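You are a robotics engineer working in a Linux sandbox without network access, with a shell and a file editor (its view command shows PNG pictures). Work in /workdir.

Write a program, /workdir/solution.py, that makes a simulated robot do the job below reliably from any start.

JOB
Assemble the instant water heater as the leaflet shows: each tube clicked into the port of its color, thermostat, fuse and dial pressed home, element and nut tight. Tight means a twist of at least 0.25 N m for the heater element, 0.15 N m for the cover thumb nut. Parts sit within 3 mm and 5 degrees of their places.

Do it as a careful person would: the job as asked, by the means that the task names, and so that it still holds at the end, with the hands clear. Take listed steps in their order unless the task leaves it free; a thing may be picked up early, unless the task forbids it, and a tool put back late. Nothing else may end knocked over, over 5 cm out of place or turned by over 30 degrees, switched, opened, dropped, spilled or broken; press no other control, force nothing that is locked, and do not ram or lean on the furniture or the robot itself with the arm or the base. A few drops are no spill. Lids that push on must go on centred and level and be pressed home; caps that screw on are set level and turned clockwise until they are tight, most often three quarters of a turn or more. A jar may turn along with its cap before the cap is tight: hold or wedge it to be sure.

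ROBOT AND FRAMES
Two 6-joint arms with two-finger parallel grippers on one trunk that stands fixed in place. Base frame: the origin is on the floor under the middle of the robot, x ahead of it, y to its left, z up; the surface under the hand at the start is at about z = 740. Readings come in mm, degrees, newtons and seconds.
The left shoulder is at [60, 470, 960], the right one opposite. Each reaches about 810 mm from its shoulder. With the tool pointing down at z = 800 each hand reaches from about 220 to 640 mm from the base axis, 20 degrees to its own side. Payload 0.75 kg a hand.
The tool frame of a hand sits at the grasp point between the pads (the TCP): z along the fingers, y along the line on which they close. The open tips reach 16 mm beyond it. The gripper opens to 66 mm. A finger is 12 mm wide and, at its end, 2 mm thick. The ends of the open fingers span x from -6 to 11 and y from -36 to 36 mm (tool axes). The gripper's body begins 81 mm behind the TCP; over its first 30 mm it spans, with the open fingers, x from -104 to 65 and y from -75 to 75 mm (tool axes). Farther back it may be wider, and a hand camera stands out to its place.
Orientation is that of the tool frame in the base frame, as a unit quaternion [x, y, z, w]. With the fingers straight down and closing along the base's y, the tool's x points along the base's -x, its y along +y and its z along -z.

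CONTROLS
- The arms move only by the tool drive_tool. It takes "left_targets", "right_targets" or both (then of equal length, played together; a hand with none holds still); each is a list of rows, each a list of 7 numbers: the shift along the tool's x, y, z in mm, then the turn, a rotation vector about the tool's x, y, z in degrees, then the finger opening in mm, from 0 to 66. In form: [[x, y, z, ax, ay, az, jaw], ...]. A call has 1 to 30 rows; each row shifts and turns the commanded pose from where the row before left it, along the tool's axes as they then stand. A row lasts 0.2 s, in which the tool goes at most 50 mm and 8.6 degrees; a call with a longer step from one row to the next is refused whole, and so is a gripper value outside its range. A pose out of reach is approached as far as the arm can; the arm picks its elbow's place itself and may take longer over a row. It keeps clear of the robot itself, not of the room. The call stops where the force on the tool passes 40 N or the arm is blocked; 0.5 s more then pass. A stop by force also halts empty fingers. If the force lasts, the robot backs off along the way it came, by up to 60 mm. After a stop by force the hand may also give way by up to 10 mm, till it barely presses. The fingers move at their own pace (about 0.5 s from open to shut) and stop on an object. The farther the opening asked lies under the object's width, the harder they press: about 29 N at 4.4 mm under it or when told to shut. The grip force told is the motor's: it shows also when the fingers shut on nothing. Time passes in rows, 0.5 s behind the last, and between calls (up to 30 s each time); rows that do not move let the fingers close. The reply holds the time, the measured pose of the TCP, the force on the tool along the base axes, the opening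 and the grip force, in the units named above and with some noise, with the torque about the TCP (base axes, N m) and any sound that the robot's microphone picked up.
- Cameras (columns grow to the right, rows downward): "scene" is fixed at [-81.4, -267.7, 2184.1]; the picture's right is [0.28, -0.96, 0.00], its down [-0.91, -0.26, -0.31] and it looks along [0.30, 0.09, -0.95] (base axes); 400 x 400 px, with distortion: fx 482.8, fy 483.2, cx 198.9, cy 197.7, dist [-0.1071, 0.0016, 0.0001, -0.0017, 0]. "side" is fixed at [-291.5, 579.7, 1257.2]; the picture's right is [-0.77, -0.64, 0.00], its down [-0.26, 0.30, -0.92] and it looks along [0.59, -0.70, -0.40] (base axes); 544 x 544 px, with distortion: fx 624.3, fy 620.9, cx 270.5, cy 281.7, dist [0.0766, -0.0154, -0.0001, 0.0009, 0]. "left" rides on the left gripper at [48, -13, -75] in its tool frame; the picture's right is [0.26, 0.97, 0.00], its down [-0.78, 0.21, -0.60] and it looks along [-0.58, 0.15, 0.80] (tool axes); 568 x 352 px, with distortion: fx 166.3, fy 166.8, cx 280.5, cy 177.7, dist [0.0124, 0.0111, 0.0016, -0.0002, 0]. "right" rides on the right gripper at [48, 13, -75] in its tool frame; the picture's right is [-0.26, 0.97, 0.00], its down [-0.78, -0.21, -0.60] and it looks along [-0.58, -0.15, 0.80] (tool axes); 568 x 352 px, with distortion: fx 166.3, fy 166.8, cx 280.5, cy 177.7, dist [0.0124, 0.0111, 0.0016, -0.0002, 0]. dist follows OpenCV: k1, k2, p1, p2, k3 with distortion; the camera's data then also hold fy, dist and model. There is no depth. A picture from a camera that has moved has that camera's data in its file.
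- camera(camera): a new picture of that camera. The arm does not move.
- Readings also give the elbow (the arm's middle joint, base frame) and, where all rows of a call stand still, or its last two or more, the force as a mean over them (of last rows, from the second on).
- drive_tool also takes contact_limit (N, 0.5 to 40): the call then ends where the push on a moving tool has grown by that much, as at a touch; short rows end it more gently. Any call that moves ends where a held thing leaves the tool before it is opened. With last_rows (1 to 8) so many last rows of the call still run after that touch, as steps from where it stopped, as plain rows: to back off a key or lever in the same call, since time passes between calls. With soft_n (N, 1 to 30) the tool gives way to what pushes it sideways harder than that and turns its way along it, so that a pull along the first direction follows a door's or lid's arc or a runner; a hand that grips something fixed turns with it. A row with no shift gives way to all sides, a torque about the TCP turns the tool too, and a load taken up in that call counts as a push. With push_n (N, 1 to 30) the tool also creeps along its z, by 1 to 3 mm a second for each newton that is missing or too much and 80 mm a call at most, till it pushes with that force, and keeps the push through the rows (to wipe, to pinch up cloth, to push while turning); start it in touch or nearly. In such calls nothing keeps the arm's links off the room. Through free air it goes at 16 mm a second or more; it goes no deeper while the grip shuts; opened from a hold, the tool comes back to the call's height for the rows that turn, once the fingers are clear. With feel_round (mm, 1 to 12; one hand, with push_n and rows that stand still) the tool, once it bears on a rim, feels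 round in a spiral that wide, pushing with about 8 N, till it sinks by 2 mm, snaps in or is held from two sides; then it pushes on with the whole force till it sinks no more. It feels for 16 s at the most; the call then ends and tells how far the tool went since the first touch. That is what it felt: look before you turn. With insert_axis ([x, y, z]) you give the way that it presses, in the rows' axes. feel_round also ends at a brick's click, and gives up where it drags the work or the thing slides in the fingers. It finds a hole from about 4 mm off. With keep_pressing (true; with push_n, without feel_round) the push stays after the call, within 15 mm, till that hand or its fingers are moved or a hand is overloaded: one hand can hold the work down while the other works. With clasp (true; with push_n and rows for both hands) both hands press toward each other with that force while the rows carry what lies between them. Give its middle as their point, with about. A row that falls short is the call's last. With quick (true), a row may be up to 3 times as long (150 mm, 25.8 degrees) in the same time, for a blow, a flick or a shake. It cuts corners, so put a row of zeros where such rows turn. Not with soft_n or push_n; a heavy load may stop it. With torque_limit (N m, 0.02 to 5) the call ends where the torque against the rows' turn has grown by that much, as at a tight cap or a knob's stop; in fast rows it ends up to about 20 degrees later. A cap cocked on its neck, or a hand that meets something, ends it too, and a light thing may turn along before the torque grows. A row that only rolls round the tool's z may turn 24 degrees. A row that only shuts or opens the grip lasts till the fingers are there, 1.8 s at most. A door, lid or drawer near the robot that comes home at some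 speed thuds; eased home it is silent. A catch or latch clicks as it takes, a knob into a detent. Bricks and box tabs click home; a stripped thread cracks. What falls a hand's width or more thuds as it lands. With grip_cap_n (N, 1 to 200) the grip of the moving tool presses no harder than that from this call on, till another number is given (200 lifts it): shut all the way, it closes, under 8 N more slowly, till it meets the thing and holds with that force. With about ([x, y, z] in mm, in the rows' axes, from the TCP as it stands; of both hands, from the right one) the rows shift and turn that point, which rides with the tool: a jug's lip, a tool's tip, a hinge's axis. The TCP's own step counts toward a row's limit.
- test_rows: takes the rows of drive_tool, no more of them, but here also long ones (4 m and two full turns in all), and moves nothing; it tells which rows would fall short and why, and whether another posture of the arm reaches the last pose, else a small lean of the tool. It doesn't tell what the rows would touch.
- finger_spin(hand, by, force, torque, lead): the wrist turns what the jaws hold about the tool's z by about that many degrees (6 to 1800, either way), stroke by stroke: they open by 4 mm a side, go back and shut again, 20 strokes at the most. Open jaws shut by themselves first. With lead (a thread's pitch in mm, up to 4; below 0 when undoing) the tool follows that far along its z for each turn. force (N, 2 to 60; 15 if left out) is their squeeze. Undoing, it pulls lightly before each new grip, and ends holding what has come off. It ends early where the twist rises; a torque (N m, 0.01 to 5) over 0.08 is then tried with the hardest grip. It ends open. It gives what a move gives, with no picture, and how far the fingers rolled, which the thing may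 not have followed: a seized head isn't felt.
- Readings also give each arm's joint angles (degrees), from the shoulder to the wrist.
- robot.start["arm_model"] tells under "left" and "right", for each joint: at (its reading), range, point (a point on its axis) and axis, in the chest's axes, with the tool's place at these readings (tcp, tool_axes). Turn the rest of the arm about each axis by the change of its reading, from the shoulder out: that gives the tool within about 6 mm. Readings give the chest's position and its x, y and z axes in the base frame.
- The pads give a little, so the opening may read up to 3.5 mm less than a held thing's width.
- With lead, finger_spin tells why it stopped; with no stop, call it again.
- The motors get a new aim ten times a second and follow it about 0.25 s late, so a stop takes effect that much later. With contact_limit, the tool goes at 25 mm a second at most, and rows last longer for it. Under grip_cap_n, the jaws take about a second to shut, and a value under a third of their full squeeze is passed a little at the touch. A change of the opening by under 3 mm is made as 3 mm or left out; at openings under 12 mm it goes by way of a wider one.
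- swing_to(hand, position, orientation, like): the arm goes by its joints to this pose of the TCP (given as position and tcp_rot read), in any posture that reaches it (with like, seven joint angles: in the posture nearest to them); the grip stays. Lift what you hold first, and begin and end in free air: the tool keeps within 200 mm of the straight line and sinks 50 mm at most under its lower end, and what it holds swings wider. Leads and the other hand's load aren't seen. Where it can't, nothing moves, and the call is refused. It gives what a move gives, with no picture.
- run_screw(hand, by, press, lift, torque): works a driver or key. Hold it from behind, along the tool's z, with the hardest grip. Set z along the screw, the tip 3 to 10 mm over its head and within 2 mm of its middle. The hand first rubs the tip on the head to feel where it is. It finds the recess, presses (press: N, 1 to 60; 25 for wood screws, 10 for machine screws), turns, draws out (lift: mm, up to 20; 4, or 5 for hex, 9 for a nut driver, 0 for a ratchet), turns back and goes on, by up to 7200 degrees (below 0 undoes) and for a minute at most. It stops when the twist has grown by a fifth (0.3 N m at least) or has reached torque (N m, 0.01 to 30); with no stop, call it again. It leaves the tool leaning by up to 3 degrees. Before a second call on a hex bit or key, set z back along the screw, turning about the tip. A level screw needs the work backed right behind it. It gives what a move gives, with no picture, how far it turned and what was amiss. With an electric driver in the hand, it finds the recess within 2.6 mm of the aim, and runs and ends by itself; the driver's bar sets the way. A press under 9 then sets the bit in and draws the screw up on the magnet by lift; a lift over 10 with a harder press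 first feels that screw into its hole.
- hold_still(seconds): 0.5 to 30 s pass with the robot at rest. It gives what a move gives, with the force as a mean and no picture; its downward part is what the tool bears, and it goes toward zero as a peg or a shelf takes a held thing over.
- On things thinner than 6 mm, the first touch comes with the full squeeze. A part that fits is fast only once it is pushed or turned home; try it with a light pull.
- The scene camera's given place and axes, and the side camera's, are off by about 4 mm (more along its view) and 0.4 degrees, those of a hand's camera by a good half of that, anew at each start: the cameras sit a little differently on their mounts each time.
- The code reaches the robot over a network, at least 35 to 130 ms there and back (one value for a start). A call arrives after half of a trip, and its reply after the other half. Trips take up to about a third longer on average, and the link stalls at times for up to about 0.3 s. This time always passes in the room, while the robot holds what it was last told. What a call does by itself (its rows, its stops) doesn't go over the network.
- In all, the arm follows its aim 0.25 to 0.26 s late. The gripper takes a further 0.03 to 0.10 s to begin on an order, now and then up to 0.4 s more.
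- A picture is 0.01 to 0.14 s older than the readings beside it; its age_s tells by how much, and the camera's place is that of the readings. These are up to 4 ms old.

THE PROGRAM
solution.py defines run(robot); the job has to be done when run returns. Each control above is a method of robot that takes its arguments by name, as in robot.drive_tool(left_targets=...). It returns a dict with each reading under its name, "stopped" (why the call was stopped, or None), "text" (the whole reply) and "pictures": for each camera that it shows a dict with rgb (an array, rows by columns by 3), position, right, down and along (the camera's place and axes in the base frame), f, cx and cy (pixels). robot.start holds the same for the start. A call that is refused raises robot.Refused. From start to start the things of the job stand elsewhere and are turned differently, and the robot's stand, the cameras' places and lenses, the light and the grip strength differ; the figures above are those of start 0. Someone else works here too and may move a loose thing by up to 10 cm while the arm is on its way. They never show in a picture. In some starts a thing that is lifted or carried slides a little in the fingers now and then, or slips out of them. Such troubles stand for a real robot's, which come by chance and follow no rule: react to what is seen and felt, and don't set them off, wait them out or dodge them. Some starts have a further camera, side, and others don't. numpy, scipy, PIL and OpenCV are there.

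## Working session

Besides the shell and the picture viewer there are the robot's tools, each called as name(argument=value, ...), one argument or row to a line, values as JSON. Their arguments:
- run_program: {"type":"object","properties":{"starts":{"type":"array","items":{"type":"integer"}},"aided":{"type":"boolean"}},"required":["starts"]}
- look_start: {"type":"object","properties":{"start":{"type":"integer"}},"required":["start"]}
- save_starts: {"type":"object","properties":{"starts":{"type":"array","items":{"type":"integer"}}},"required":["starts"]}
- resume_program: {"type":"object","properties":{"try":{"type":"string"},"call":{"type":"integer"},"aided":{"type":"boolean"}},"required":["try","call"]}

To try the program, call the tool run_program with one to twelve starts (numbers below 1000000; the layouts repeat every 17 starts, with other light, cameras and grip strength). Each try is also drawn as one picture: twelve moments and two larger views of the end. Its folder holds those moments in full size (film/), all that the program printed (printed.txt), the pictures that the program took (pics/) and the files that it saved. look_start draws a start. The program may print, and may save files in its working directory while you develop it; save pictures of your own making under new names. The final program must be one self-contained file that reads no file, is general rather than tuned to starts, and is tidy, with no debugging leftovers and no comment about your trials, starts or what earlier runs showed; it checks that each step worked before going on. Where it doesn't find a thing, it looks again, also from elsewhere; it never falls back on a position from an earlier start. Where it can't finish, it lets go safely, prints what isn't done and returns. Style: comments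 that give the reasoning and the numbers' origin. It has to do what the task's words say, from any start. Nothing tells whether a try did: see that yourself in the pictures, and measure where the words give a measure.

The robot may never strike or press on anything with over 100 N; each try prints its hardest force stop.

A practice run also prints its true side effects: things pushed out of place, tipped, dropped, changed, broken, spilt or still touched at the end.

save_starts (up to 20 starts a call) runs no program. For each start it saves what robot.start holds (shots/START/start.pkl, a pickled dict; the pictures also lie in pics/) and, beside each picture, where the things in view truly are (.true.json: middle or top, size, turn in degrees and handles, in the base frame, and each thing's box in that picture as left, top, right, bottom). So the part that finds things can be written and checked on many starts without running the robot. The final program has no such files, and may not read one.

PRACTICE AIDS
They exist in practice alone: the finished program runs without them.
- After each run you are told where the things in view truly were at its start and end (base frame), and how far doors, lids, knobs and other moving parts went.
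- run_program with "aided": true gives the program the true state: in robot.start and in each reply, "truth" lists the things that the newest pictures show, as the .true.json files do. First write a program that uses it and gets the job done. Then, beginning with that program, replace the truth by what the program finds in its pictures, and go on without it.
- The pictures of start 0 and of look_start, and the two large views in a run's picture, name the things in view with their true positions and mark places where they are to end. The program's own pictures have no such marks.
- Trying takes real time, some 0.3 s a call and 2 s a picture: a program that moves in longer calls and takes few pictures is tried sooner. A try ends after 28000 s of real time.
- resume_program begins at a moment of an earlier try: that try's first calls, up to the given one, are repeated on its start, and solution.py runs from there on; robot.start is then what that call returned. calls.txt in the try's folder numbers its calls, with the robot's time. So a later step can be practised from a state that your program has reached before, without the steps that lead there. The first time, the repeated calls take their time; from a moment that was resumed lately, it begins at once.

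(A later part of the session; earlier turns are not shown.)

View /workdir/v/scenes0.png

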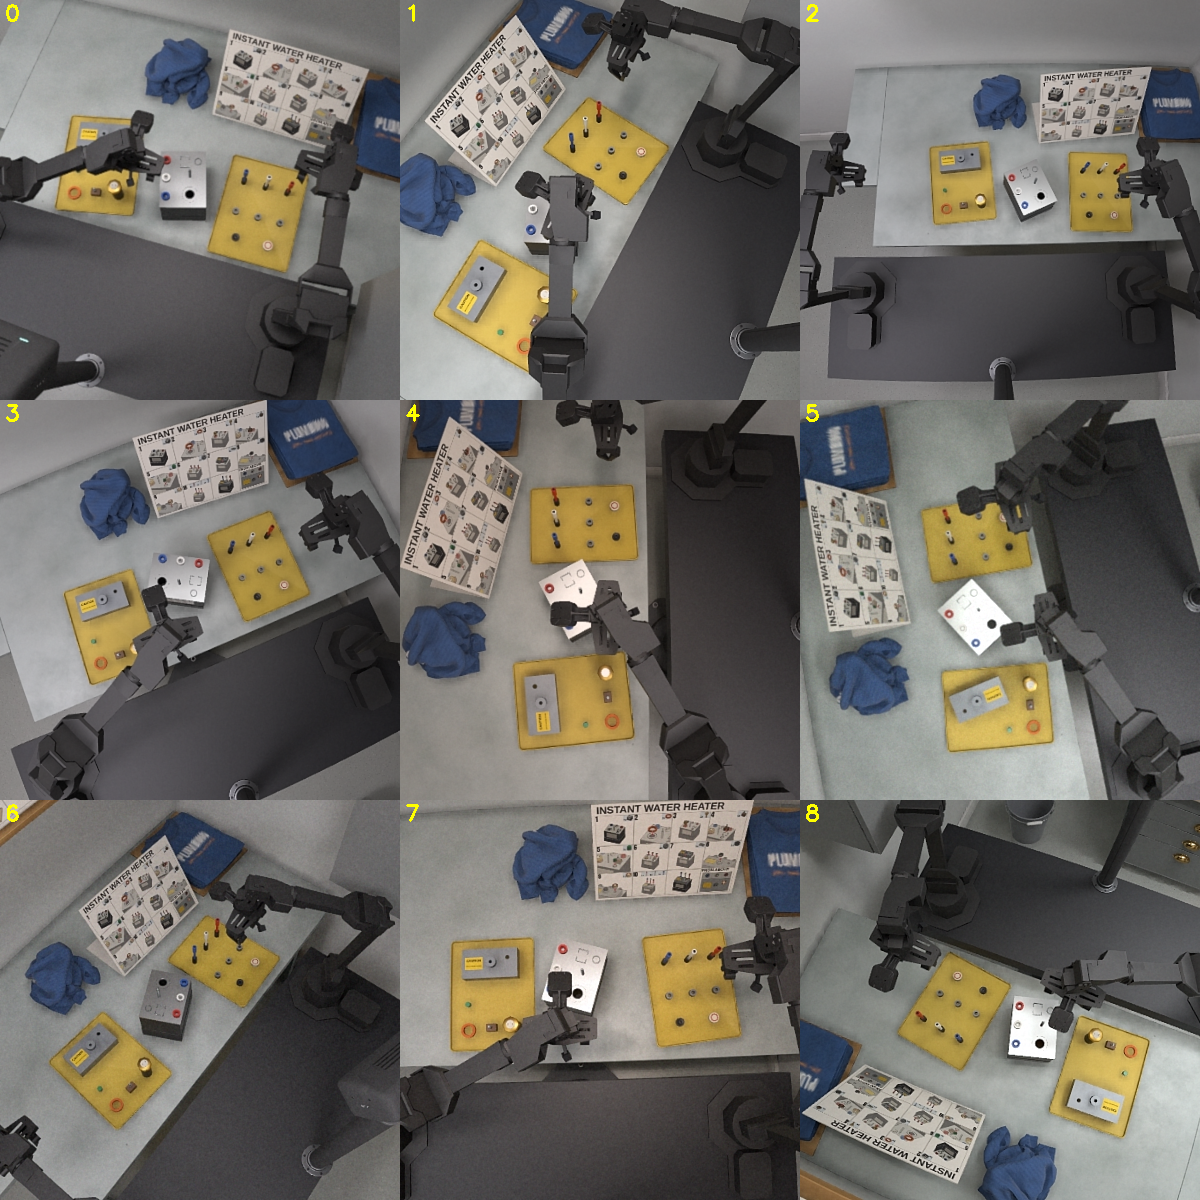

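View /workdir/v/scenes1.png

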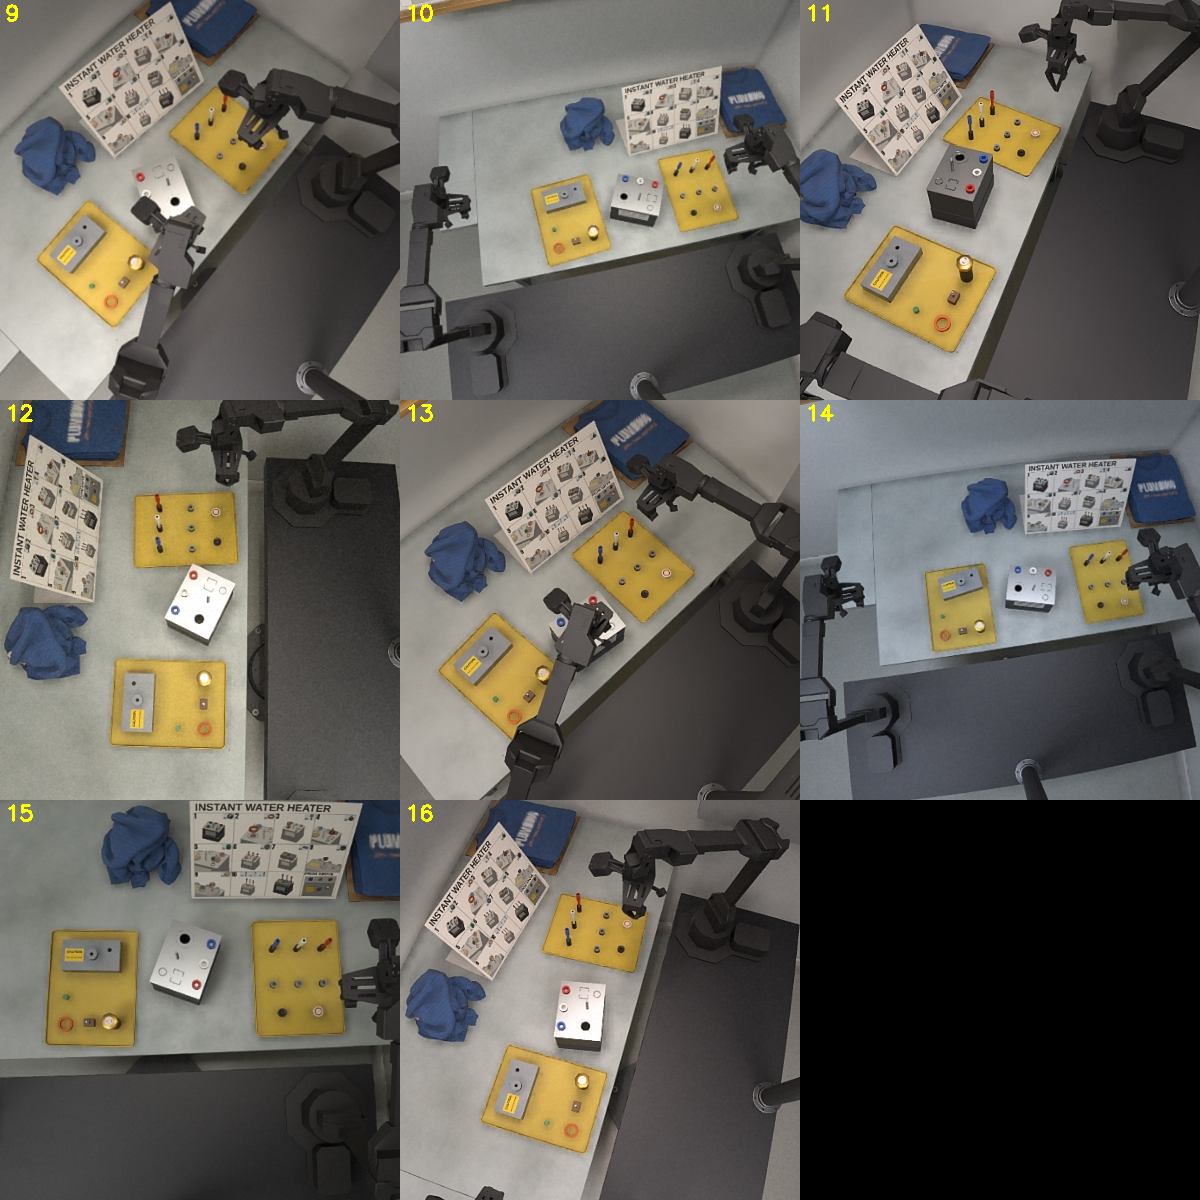

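View /workdir/v/s0.png

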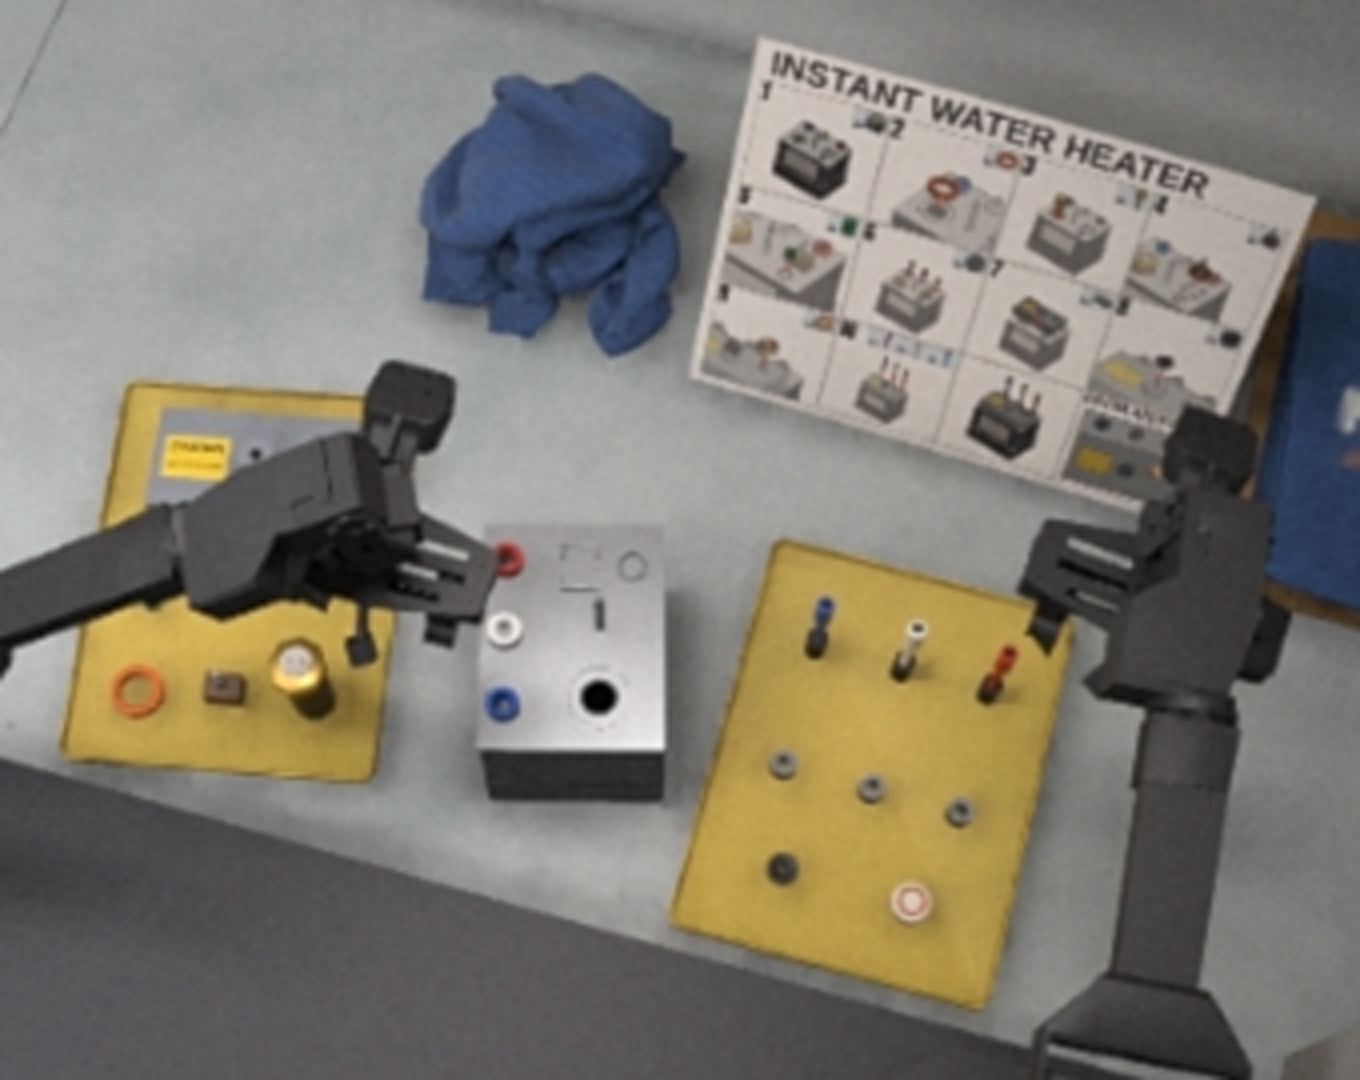

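```bash
cd /workdir; grep -E "^---|case|tray|cover \[" v/truth.txt | awk '{printf "%s ", $0} /wiring/{print ""}' | sed 's/\[1[67][0-9].0, [0-9.]*, [0-9.]*\]//g; s/\[250.0, 330.0, [0-9.]*\]//g; s/\.0//g; s/   */ /g'
mkdir -p dev; cat > dev/geo.py <<'E'
import numpy as np, cv2, pickle, json
def Kd(p):
    return np.array([[p['f'],0,p['cx']],[0,p.get('fy',p['f']),p['cy']],[0,0,1.]]), np.array(p.get('dist',[0]*5),float)
def ray(p,uv):
    K,d=Kd(p); n=cv2.undistortPoints(np.array(uv,float).reshape(-1,1,2),K,d).reshape(-1,2)
    R=np.array([p['right'],p['down'],p['along']]).T
    return (R@np.c_[n,np.ones(len(n))].T).T
def hit(p,uv,z):
    r=ray(p,uv); o=np.array(p['position']); return o+r*((z-o[2])/r[:,2])[:,None]
def proj(p,X):
    K,d=Kd(p); R=np.array([p['right'],p['down'],p['along']])
    Y=(np.array(X,float).reshape(-1,3)-np.array(p['position']))@R.T
    return cv2.projectPoints(Y,np.zeros(3),np.zeros(3),K,d)[0].reshape(-1,2)
def tri(ps,uvs):
    A=np.zeros((3,3));b=np.zeros(3)
    for p,uv in zip(ps,uvs):
        r=ray(p,uv)[0];r/=np.linalg.norm(r);M=np.eye(3)-np.outer(r,r);A+=M;b+=M@np.array(p['position'])
    return np.linalg.solve(A,b)
E
cd dev; python3 -c "
from geo import *
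d=pickle.load(open('../shots/0/start.pkl','rb'));P=d['pictures']
print(hit(P['scene'],[[40+692/4,20+378/4],[40+1215/4,20+520/4]],740))
print(tri([P['scene'],P['right']],[[40+1316/4,20+198/4],[301,300]]))
print(tri([P['scene'],P['left']],[[40+760/4,20+38/4],[180,322]]))
"
```

```text
--- 0 heater tray [392, 192, 778] -79 instant heater case [368, -94, 839] 16 tube tray [375, -334, 757] -90 wiring cover [475, 209, 768] -79 
--- 1 heater tray [397, 203, 778] -89 instant heater case [384, -59, 839] -64 tube tray [376, -360, 757] -98 wiring cover [482, 204, 768] -89 
--- 2 heater tray [479, 149, 778] -85 instant heater case [415, -111, 839] 23 tube tray [430, -408, 757] -93 wiring cover [563, 157, 768] -85 
--- 3 heater tray [422, 195, 778] -93 instant heater case [459, -69, 839] -121 tube tray [424, -342, 757] -90 wiring cover [506, 190, 768] -93 
--- 4 heater tray [445, 209, 778] -83 instant heater case [435, -65, 839] -61 tube tray [425, -327, 757] -87 wiring cover [529, 219, 768] -83 
--- 5 heater tray [451, 207, 778] -96 instant heater case [460, -72, 839] -58 tube tray [414, -335, 757] -91 wiring cover [501, 168, 768] 11 
--- 6 instant heater case [441, -134, 839] 115 tube tray [416, -426, 757] -88 wiring cover [558, 121, 768] -95 
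--- 7 heater tray [432, 218, 778] -89 instant heater case [453, -33, 839] -17 tube tray [435, -366, 757] -85 wiring cover [517, 219, 768] -89 
--- 8 heater tray [408, 195, 778] -89 instant heater case [363, -63, 839] -165 tube tray [374, -323, 757] -99 wiring cover [493, 197, 768] -89 
--- 9 heater tray [465, 143, 778] -88 instant heater case [435, -135, 839] -29 tube tray [419, -433, 757] -91 wiring cover [550, 145, 768] -88 
--- 10 heater tray [420, 135, 778] -85 instant heater case [413, -127, 839] -114 tube tray [438, -401, 757] -90 wiring cover [505, 142, 768] -85 
--- 11 heater tray [434, 152, 778] -94 instant heater case [438, -138, 839] 94 tube tray [429, -437, 757] -99 wiring cover [519, 146, 768] -94 
--- 12 heater tray [450, 154, 778] -89 instant heater case [369, -122, 839] -114 tube tray [426, -388, 757] -86 wiring cover [535, 155, 768] -89 
--- 13 heater tray [445, 177, 778] -84 instant heater case [359, -79, 839] -97 tube tray [443, -356, 757] -89 wiring cover [529, 187, 768] -84 
--- 14 heater tray [411, 164, 778] -90 instant heater case [421, -114, 839] -105 tube tray [432, -441, 757] -90 wiring cover [498, 149, 768] -80 
--- 15 heater tray [419, 138, 778] -93 instant heater case [461, -131, 839] 158 tube tray [426, -442, 757] -91 wiring cover [504, 133, 768] -93 
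--- 16 heater tray [414, 168, 778] -89 instant heater case [375, -88, 839] -79 tube tray [428, -422, 757] -87 wiring cover [499, 169, 768] -89 
[[ 663.46888573 -102.91594499  740.        ]
 [ 659.62251869 -550.98754606  740.        ]]
[ 797.54710457 -515.82092275 1002.45664382]
[ 816.56205417 -108.72620089  996.72170382]
```

```bash
cd /workdir; cat > dev/lib0.py <<'E'
import numpy as np, cv2, pickle, time
from scipy.spatial.transform import Rotation as Rot
DOWN=np.diag([-1.,1,-1])
def Rz(a): return Rot.from_euler('z',a,degrees=True).as_matrix()
def Ry(a): return Rot.from_euler('y',a,degrees=True).as_matrix()
def Rx(a): return Rot.from_euler('x',a,degrees=True).as_matrix()
class B:
    def __init__(s,robot):
        s.r=robot; s.last=robot.start; s.jaw={'left':66.,'right':66.}; s.log=[]
        s.cmd={h:s.pose(h) for h in ('left','right')}
    def pose(s,h):
        return np.array(s.last[h+'_position'],float), Rot.from_quat(s.last[h+'_tcp_rot']).as_matrix()
    def rows(s,h,p,R,jaw=None,step=40,n=1,frm=None):
        p0,R0=frm or s.cmd[h]
        rv=Rot.from_matrix(R0.T@R).as_rotvec()
        n=max(n,int(np.ceil(np.linalg.norm(p-p0)/step)),int(np.ceil(np.degrees(np.linalg.norm(rv))/8)))
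        out=[];Rc=R0
        for i in range(n):
            out.append([*(Rc.T@(p-p0)/n),*np.degrees(rv/n),s.jaw[h] if jaw is None else jaw]); Rc=Rc@Rot.from_rotvec(rv/n).as_matrix()
        return [[float(v) for v in r] for r in out]
    def go(s,h,p,R,jaw=None,step=40,n=1,still=0,**k):
        p=np.array(p,float)
        if jaw is not None: s.jaw[h]=jaw
        rows=s.rows(h,p,R,None,step,n)+[[0,0,0,0,0,0,s.jaw[h]]]*still
        s.last=s.r.drive_tool(**{h+'_targets':rows},**k); s.cmd[h]=(p,R)
        q,Q=s.pose(h)
        print(h,'t',s.last['t'],'to',p.round(1),'err',(q-p).round(1),np.degrees(Rot.from_matrix(Q@R.T).as_rotvec()).round(1),'F',s.last[h+'_force'],'J',s.last[h+'_joint angles'],s.last['stopped'],list(s.last.get('pictures',{})))
        return s.last
    def pic(s,c,tag=''):
        r=s.r.camera(camera=c); s.log.append((tag,c,r)); return r
    def save(s):
        pickle.dump(s.log,open('log.pkl','wb'))
E
cat dev/lib0.py > solution.py; cat >> solution.py <<'E'
def run(robot):
    b=B(robot); h='right'
    print(robot.start.keys())
    p,R=b.pose(h)
    r=b.go(h,p,R,still=2); print(r['text']); print(r.keys())
    b.go(h,p+[0,0,-50],R); b.go(h,p+[0,0,-50],R); b.go(h,p+[0,0,-50],R)
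    b.go(h,p+[0,0,0],R); b.go(h,p+[0,0,0],R)
    r=b.pic('right'); print(r['text']); print(r.keys())
    R=Ry(-45)@DOWN
    for k,(u) in enumerate([0.8,0.5,0.2]):
        ys=[-470,-380,-280,-190]
        for y in (ys if k%2==0 else ys[::-1]):
            c=np.array([660+145*u,y,740+260*u])
            p=c+np.array([-.873,0,.487])*50+np.array([.487,0,.873])*25
            b.go(h,p,R,still=1)
            b.pic('right',f'leaf{k}_{y}')
    b.go(h,[500,-300,1050],DOWN)
    b.save()
E
```

```text
(no output)
```

run_program(
  starts=[0],
  aided=true,
)

```text
start 0: the program ran to its end; ended at 27 s after 32 calls; force stops 0; side effects: none; picture: runs/002_start0/film.png
truly, at the start (base frame, mm): instant heater case middle [368.0, -94.0, 839.0], turned 16.0 degrees; heater gasket middle [275.0, 240.0, 748.0], turned -79.0 degrees; port collet middle [355.0, -264.0, 751.0], turned -90.0 degrees; port collet middle [355.0, -334.0, 751.0], turned -90.0 degrees; port collet middle [355.0, -404.0, 751.0], turned -90.0 degrees; wiring cover middle [475.0, 209.0, 768.0], turned -79.0 degrees; heater element middle [308.0, 103.0, 790.0], turned -79.0 degrees; thermostat middle [294.0, 172.0, 766.0], turned -79.0 degrees; thermal fuse middle [348.0, 254.0, 752.0], turned -79.0 degrees; cover thumb nut middle [275.0, -284.0, 750.0], turned -90.0 degrees; thermostat dial middle [275.0, -384.0, 751.0], turned -90.0 degrees; blue inlet tube middle [455.0, -264.0, 794.0], turned -90.0 degrees; white vent tube middle [455.0, -334.0, 794.0], turned -90.0 degrees; red outlet tube middle [455.0, -404.0, 794.0], turned -90.0 degrees; tube tray middle [375.0, -334.0, 757.0], turned -90.0 degrees; heater tray middle [392.0, 192.0, 778.0], turned -79.0 degrees
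truly, at the end (base frame, mm): instant heater case middle [368.0, -94.0, 839.0], turned 16.0 degrees; heater gasket middle [275.0, 240.0, 748.0], turned -79.0 degrees; port collet middle [355.0, -264.0, 751.0], turned -90.0 degrees; port collet middle [355.0, -334.0, 751.0], turned -90.0 degrees; port collet middle [355.0, -404.0, 751.0], turned -90.0 degrees; wiring cover middle [475.0, 209.0, 768.0], turned -79.0 degrees; heater element middle [308.0, 103.0, 790.0], turned -79.0 degrees; thermostat middle [294.0, 172.0, 766.0], turned -79.0 degrees; thermal fuse middle [348.0, 254.0, 752.0], turned -79.0 degrees; cover thumb nut middle [275.0, -284.0, 750.0], turned -90.0 degrees; thermostat dial middle [275.0, -384.0, 751.0], turned -90.0 degrees; blue inlet tube middle [455.0, -264.0, 794.0], turned -90.0 degrees; white vent tube middle [455.0, -334.0, 794.0], turned -90.0 degrees; red outlet tube middle [455.0, -404.0, 794.0], turned -90.0 degrees; tube tray middle [375.0, -334.0, 757.0], turned -90.0 degrees; instant water heater leaflet middle [747.0, -318.0, 873.0], turned -92.0 degrees
-7.5, 0.0, 102.9, 0.0, 85.1, 5.1] None []
right t 4.0 to [ 373.8 -442.1 1032.7] err [1.7 0.2 4.2] [ 0.2 -0.7 -0.1] F [1.7, 0.9, 4.3] J [5.1, -7.5, 0.0, 103.0, 0.0, 85.1, 5.1] None []
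right t 5.0 to [ 373.8 -442.1 1082.7] err [-1.7 -0.2 -5.2] [ 0.1  0.6 -0. ] F [-4.3, -0.8, -5.1] J [5.1, -7.5, 0.0, 95.3, 0.0, 94.0, 5.1] None []
right t 5.9 to [ 373.8 -442.1 1082.7] err [-1.6 -0.1 -4.5] [ 0.1  0.6 -0. ] F [-4.5, -0.2, -5.0] J [5.1, -7.5, 0.0, 95.1, 0.0, 94.1, 5.1] None []
taken
dict_keys(['stopped', 'text', 'taken', 'truth', 'pictures'])
right t 8.8 to [ 744.5 -470.   994.2] err [-2.6  2.1 -4. ] [0.2 1.2 0.1] F [-19.7, 0.9, -2.2] J [0.2, 41.6, 0.0, 50.3, 0.1, 44.3, 0.1] None []
right t 10.2 to [ 744.5 -380.   994.2] err [ 0.1 -1.1 -3.3] [-0.1  1.   0.1] F [-19.2, -3.7, -2.8] J [9.3, 44.5, 0.0, 45.1, -8.9, 47.1, 12.6] None []
right t 11.7 to [ 744.5 -280.   994.2] err [1.8 0.4 3.7] [-0.  -0.   0.1] F [-3.5, -2.8, 2.1] J [19.2, 57.3, 0.0, 19.8, -15.5, 60.5, 21.4] None []
right t 12.6 to [ 744.5 -190.   994.2] err [  1.3 -87.2  -5.3] [-0.2  1.  -0.6] F [-6.7, -3.8, 0.2] J [19.6, 60.8, 0.0, 14.2, -15.7, 63.8, 21.7] None []
right t 14.3 to [ 701.  -190.   916.2] err [  1.2 -86.5 -16.3] [-0.8  1.6 -0.5] F [17.6, 6.5, -2.2] J [21.3, 45.0, 0.0, 61.5, -27.0, 35.5, 38.1] None []
right t 15.8 to [ 701.  -280.   916.2] err [  0.1 -84.2 -14.1] [-0.3  1.6 -0.4] F [16.3, 4.7, -2.9] J [12.1, 39.1, 0.0, 72.0, -19.1, 27.6, 26.0] None []
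right t 17.2 to [ 701.  -380.   916.2] err [ -0.1 -82.9 -14.2] [ 0.1  1.7 -0.3] F [15.8, 1.1, -2.7] J [0.8, 36.9, 0.0, 76.0, -1.6, 23.9, 2.3] None []
right t 18.7 to [ 701.  -470.   916.2] err [ -1.4 -81.5  -2.3] [ 0.4  0.8 -0.2] F [-15.2, 3.5, 0.5] J [-9.3, 36.7, 0.0, 74.3, 15.3, 26.0, -20.1] None []
right t 20.2 to [ 657.5 -470.   838.2] err [  3.4 -78.7   3.8] [ 0.5 -0.1  0.3] F [3.8, 0.2, 2.9] J [-9.9, 36.8, 0.0, 90.4, 42.7, 11.1, -49.1] None []
right t 21.7 to [ 657.5 -380.   838.2] err [ -0.3 -83.7  -9.2] [ 0.3  1.1 -0.1] F [10.6, 0.7, -5.0] J [0.7, 36.9, 0.0, 92.7, -3.4, 6.5, 4.1] None []
right t 23.1 to [ 657.5 -280.   838.2] err [ -2.3 -85.6  -0.4] [-0.1  0.4  0.1] F [-8.7, -3.3, 4.5] J [13.0, 37.2, 0.0, 90.3, -46.9, 12.5, 55.3] None []
right t 24.6 to [ 657.5 -190.   838.2] err [ -1.8 -84.8  -1.4] [-0.4  0.4  0.2] F [-11.1, -4.4, 3.8] J [23.3, 41.9, 0.0, 81.3, -49.2, 21.8, 63.6] None []
right t 26.9 to [ 500. -300. 1050.] err [  0.2 -81.9 -10.8] [-0.5  1.3 -0.1] F [-1.6, 0.9, -5.4] J [11.4, 19.0, 0.0, 68.2, -0.2, 94.2, 11.4] None []
```

```bash
cd /workdir; ls -R runs/002_start0 | head -80; cat runs/002_start0/printed.txt | head -40; cat runs/002_start0/calls.txt | cut -c1-200 | head; ls
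```

```text
runs/002_start0:
calls.txt
film
film.png
log.pkl
pics
printed.txt
solution.py

runs/002_start0/film:
00_0s.png
01_0s.png
02_6s.png
03_6s.png
04_12s.png
05_12s.png
06_17s.png
07_17s.png
08_23s.png
09_23s.png
10_27s.png
11_27s.png

runs/002_start0/pics:
000_left.json
000_left.png
000_right.json
000_right.png
000_scene.json
000_scene.png
000_side.json
000_side.png
008_right.json
008_right.png
010_right.json
010_right.png
012_right.json
012_right.png
015_right.json
015_right.png
017_right.json
017_right.png
019_right.json
019_right.png
021_right.json
021_right.png
024_right.json
024_right.png
026_right.json
026_right.png
028_right.json
028_right.png
030_right.json
030_right.png
033_right.json
033_right.png
035_right.json
035_right.png
dict_keys(['stopped', 'text', 't', 'left_position', 'left_tcp_rot', 'left_force', 'left_wrist_torque', 'left_grip_width', 'left_gripper_force', 'left_joint angles', 'left_elbow', 'right_position', 'right_tcp_rot', 'right_force', 'right_wrist_torque', 'right_grip_width', 'right_gripper_force', 'right_joint angles', 'right_elbow', 'chest position', 'chest axes', 'truth', 'pictures', 'arm_model'])
right t 1.4 to [ 373.8 -442.1 1082.7] err [-0.1  0.2  0. ] [ 0.1  0.  -0. ] F [-2.2, 0.6, -1.4] J [5.1, -7.6, 0.0, 94.3, 0.0, 94.5, 5.1] None []
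t: 1.4
left_position: [289.8, 3.7, 1053.1]
left_tcp_rot: [0.003, 1.0, 0.01, -0.004]
left_force: [5.4, -8.9, 4.6]
left_mean force: [5.09, -9.96, 5.03]
left_wrist_torque: [0.13, 0.1, -0.02]
left_grip_width: 66.1
left_gripper_force: 0.0
left_joint angles: [63.8, 42.1, 0.0, 26.4, -0.1, 112.8, 63.5]
left_elbow: [168.1, 249.8, 1143.1]
right_position: [373.7, -441.9, 1082.7]
right_tcp_rot: [0.0, 1.0, -0.001, -0.01]
right_force: [-2.2, 0.6, -1.4]
right_mean force: [-2.22, 0.09, -1.78]
right_wrist_torque: [-0.04, -0.15, -0.02]
right_grip_width: 66.1
right_gripper_force: 0.1
right_joint angles: [5.1, -7.6, 0.0, 94.3, 0.0, 94.5, 5.1]
right_elbow: [79.1, -467.9, 1264.9]
right joints allow a turn about the tool's z of: [170.0, -180.0]
chest position: [-0.0, 0.0, 959.9]
chest axes: [[1.0, 0.0, 0.0], [0.0, 1.0, 0.0], [0.0, 0.0, 1.0]]
dict_keys(['stopped', 'text', 't', 'left_position', 'left_tcp_rot', 'left_force', 'left_mean force', 'left_wrist_torque', 'left_grip_width', 'left_gripper_force', 'left_joint angles', 'left_elbow', 'right_position', 'right_tcp_rot', 'right_force', 'right_mean force', 'right_wrist_torque', 'right_grip_width', 'right_gripper_force', 'right_joint angles', 'right_elbow', "right joints allow a turn about the tool's z of", 'chest position', 'chest axes', 'truth', 'pictures'])
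right t 2.4 to [ 373.8 -442.1 1032.7] err [1.6 0.3 5.4] [ 0.2 -0.7 -0.1] F [1.6, 0.8, 3.5] J [5.1, -7.5, 0.0, 102.8, 0.0, 85.3, 5.1] None []
right t 3.2 to [ 373.8 -442.1 1032.7] err [1.8 0.2 4.3] [ 0.2 -0.7 -0.1] F [0.5, 0.4, 4.8] J [5.1, -7.5, 0.0, 102.9, 0.0, 85.1, 5.1] None []
right t 4.0 to [ 373.8 -442.1 1032.7] err [1.7 0.2 4.2] [ 0.2 -0.7 -0.1] F [1.7, 0.9, 4.3] J [5.1, -7.5, 0.0, 103.0, 0.0, 85.1, 5.1] None []
right t 5.0 to [ 373.8 -442.1 1082.7] err [-1.7 -0.2 -5.2] [ 0.1  0.6 -0. ] F [-4.3, -0.8, -5.1] J [5.1, -7.5, 0.0, 95.3, 0.0, 94.0, 5.1] None []
right t 5.9 to [ 373.8 -442.1 1082.7] err [-1.6 -0.1 -4.5] [ 0.1  0.6 -0. ] F [-4.5, -0.2, -5.0] J [5.1, -7.5, 0.0, 95.1, 0.0, 94.1, 5.1] None []
taken
dict_keys(['stopped', 'text', 'taken', 'truth', 'pictures'])
right t 8.8 to [ 744.5 -470.   994.2] err [-2.6  2.1 -4. ] [0.2 1.2 0.1] F [-19.7, 0.9, -2.2] J [0.2, 41.6, 0.0, 50.3, 0.1, 44.3, 0.1] None []
right t 10.2 to [ 744.5 -380.   994.2] err [ 0.1 -1.1 -3.3] [-0.1  1.   0.1] F [-19.2, -3.7, -2.8] J [9.3, 44.5, 0.0, 45.1, -8.9, 47.1, 12.6] None []
right t 11.7 to [ 744.5 -280.   994.2] err [1.8 0.4 3.7] [-0.  -0.   0.1] F [-3.5, -2.8, 2.1] J [19.2, 57.3, 0.0, 19.8, -15.5, 60.5, 21.4] None []
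right t 12.6 to [ 744.5 -190.   994.2] err [  1.3 -87.2  -5.3] [-0.2  1.  -0.6] F [-6.7, -3.8, 0.2] J [19.6, 60.8, 0.0, 14.2, -15.7, 63.8, 21.7] None []
right t 14.3 to [ 701.  -190.   916.2] err [  1.2 -86.5 -16.3] [-0.8  1.6 -0.5] F [17.6, 6.5, -2.2] J [21.3, 45.0, 0.0, 61.5, -27.0, 35.5, 38.1] None []
right t 15.8 to [ 701.  -280.   916.2] err [  0.1 -84.2 -14.1] [-0.3  1.6 -0.4] F [16.3, 4.7, -2.9] J [12.1, 39.1, 0.0, 72.0, -19.1, 27.6, 26.0] None []
right t 17.2 to [ 701.  -380.   916.2] err [ -0.1 -82.9 -14.2] [ 0.1  1.7 -0.3] F [15.8, 1.1, -2.7] J [0.8, 36.9, 0.0, 76.0, -1.6, 23.9, 2.3] None []
right t 18.7 to [ 701.  -470.   916.2] err [ -1.4 -81.5  -2.3] [ 0.4  0.8 -0.2] F [-15.2, 3.5, 0.5] J [-9.3, 36.7, 0.0, 74.3, 15.3, 26.0, -20.1] None []
1 1.4 s drive_tool
2 2.4 s drive_tool
3 3.2 s drive_tool
4 4.0 s drive_tool
5 5.0 s drive_tool
6 5.9 s drive_tool
7 6.0 s camera
8 8.8 s drive_tool
9 8.9 s camera
10 10.2 s drive_tool
dev
pics
runs
shots
solution.py
start0
v
```

View /workdir/runs/002_start0/film.png

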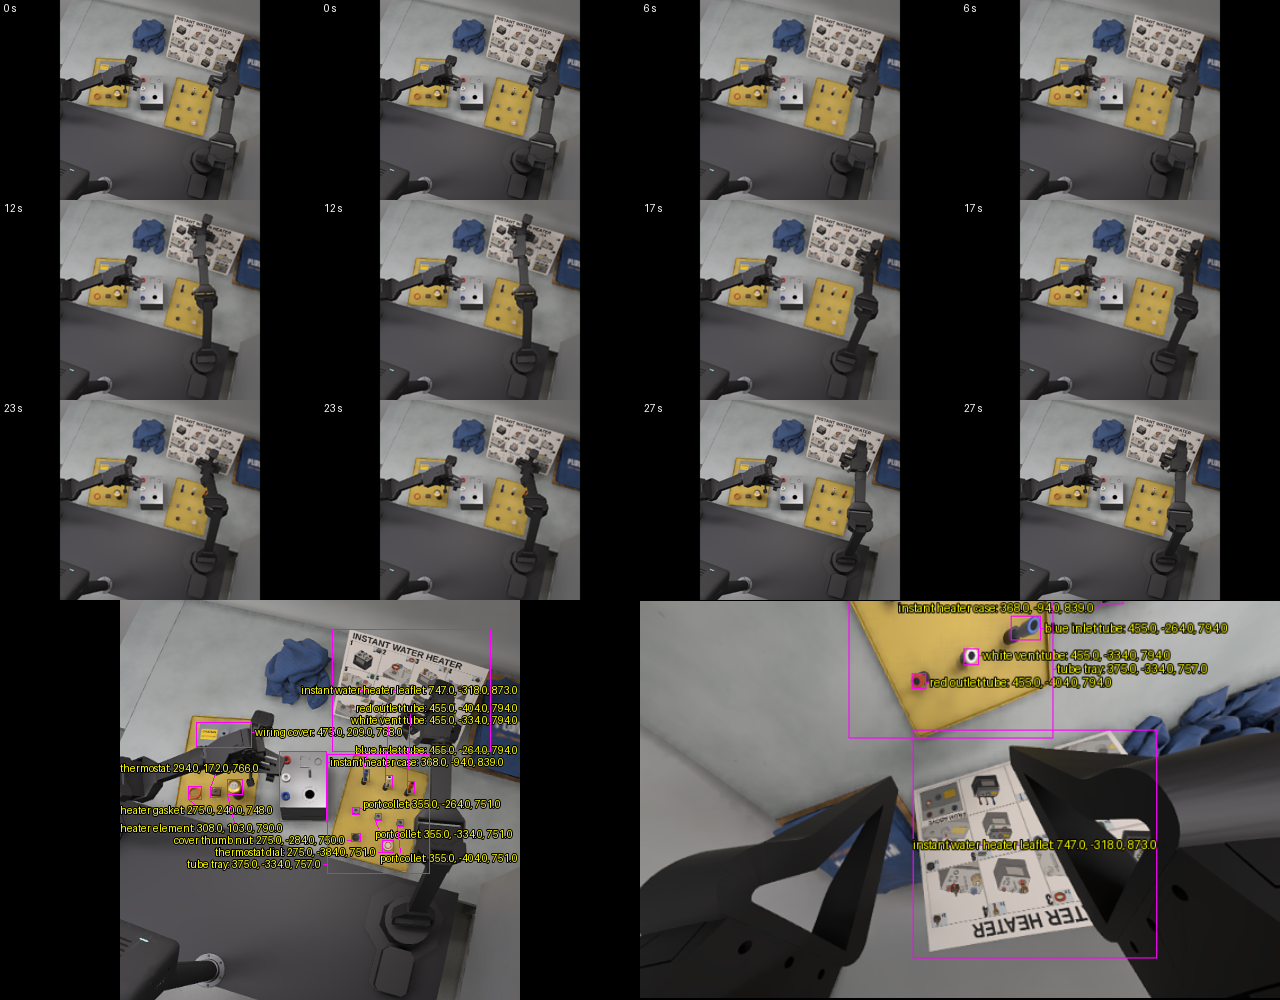

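```bash
cd /workdir/dev; python3 -c "
from geo import *
L=pickle.load(open('../runs/002_start0/log.pkl','rb'))
ims=[]
for tag,c,r in L:
    im=r['pictures'][c]['rgb'][::-1,::-1]
    im=np.ascontiguousarray(im[:,90:480]); cv2.putText(im,tag,(5,20),0,0.6,(255,255,0),2); ims.append(im)
g=np.vstack([np.hstack(ims[r*4:r*4+4]) for r in range(3)])
cv2.imwrite('../v/a.png',g[...,::-1])
print([t for t in L[2][2]['truth'] if 'leaf' in t['name']])
"; sed -n 40,60p ../runs/002_start0/printed.txt
```

```text
[{'name': 'instant water heater leaflet', 'centre': [747.0, -318.0, 873.0], 'size': [420.0, 193.0, 265.0], 'yaw': -92.0, 'tilt': 0, 'foot_top_z': [740.0, 1005.0]}]
right t 18.7 to [ 701.  -470.   916.2] err [ -1.4 -81.5  -2.3] [ 0.4  0.8 -0.2] F [-15.2, 3.5, 0.5] J [-9.3, 36.7, 0.0, 74.3, 15.3, 26.0, -20.1] None []
right t 20.2 to [ 657.5 -470.   838.2] err [  3.4 -78.7   3.8] [ 0.5 -0.1  0.3] F [3.8, 0.2, 2.9] J [-9.9, 36.8, 0.0, 90.4, 42.7, 11.1, -49.1] None []
right t 21.7 to [ 657.5 -380.   838.2] err [ -0.3 -83.7  -9.2] [ 0.3  1.1 -0.1] F [10.6, 0.7, -5.0] J [0.7, 36.9, 0.0, 92.7, -3.4, 6.5, 4.1] None []
right t 23.1 to [ 657.5 -280.   838.2] err [ -2.3 -85.6  -0.4] [-0.1  0.4  0.1] F [-8.7, -3.3, 4.5] J [13.0, 37.2, 0.0, 90.3, -46.9, 12.5, 55.3] None []
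right t 24.6 to [ 657.5 -190.   838.2] err [ -1.8 -84.8  -1.4] [-0.4  0.4  0.2] F [-11.1, -4.4, 3.8] J [23.3, 41.9, 0.0, 81.3, -49.2, 21.8, 63.6] None []
right t 26.9 to [ 500. -300. 1050.] err [  0.2 -81.9 -10.8] [-0.5  1.3 -0.1] F [-1.6, 0.9, -5.4] J [11.4, 19.0, 0.0, 68.2, -0.2, 94.2, 11.4] None []
```

View /workdir/v/a.png

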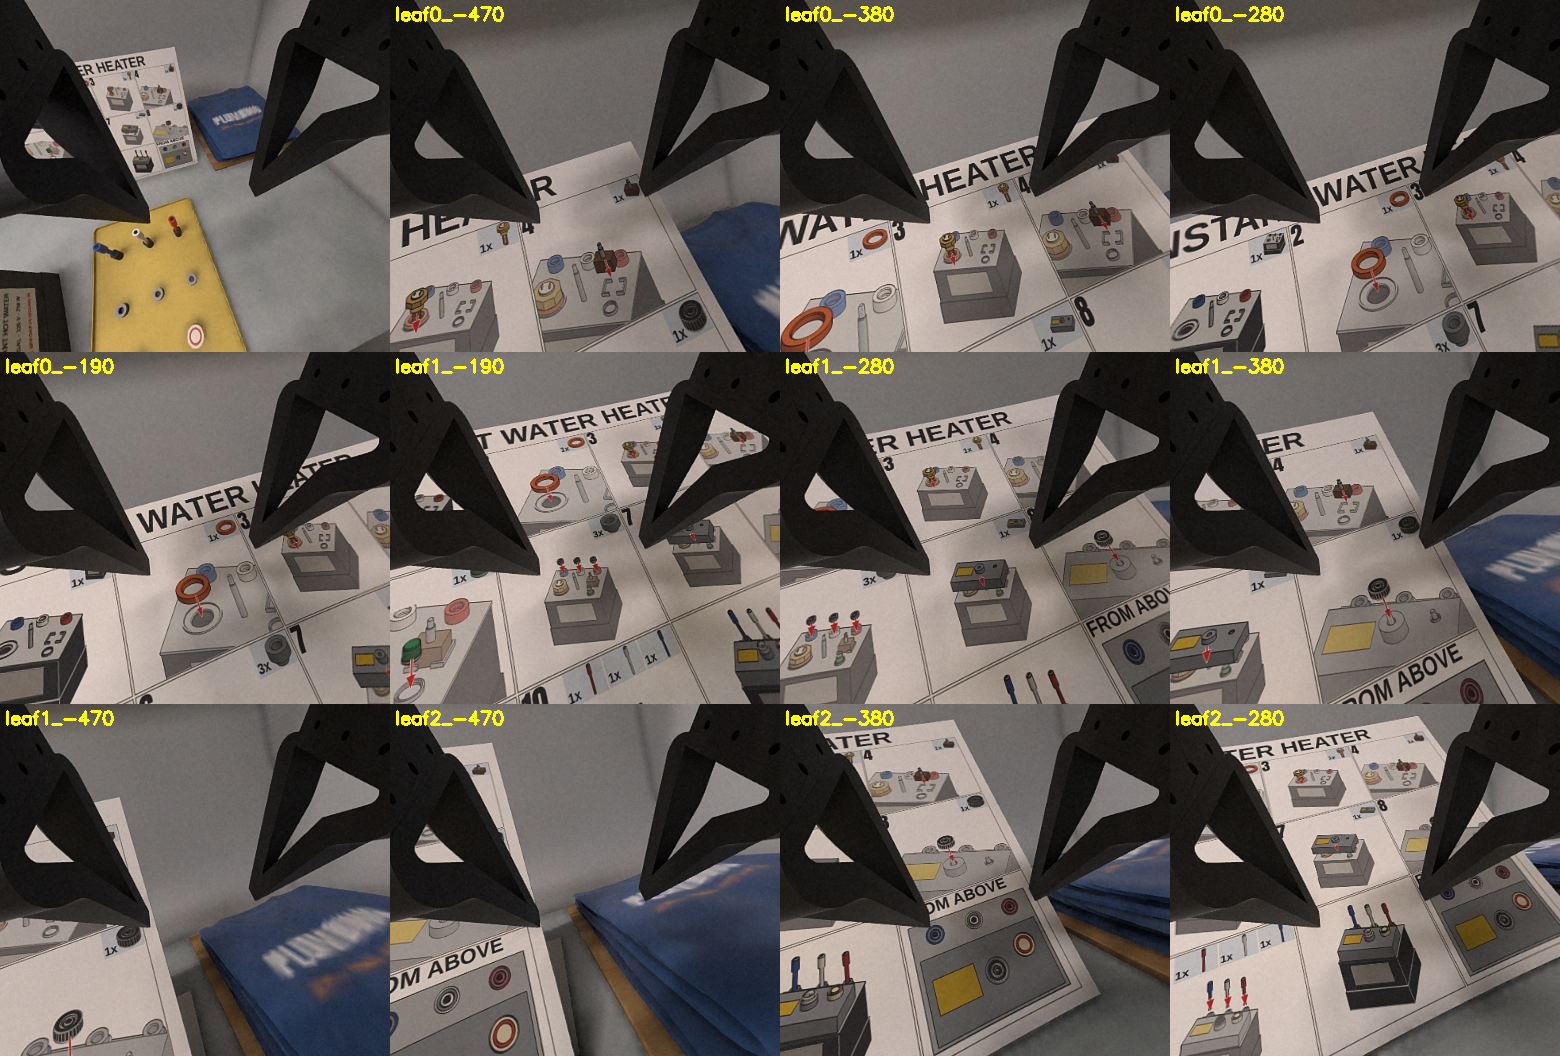

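```bash
cd /workdir/dev; python3 -c "
from geo import *
L=pickle.load(open('../runs/002_start0/log.pkl','rb'))
def im(i): return np.ascontiguousarray(L[i][2]['pictures']['right']['rgb'][::-1,::-1][:,90:480])
def z(i,x,y,w=130,h=130): 
    a=im(i)[y:y+h,x:x+w]; a=np.clip(a*1.4,0,255).astype('uint8'); return cv2.resize(a,(520,520),interpolation=cv2.INTER_CUBIC)
g=np.vstack([np.hstack([z(1,130,215),z(2,130,205),z(5,0,222)]),np.hstack([z(5,130,185),z(6,140,185),z(7,150,205)]),np.hstack([z(10,130,190,160,160),z(11,0,222),z(11,150,190)])])
cv2.imwrite('../v/a.png',g[...,::-1])
"
```

```text
(no output)
```

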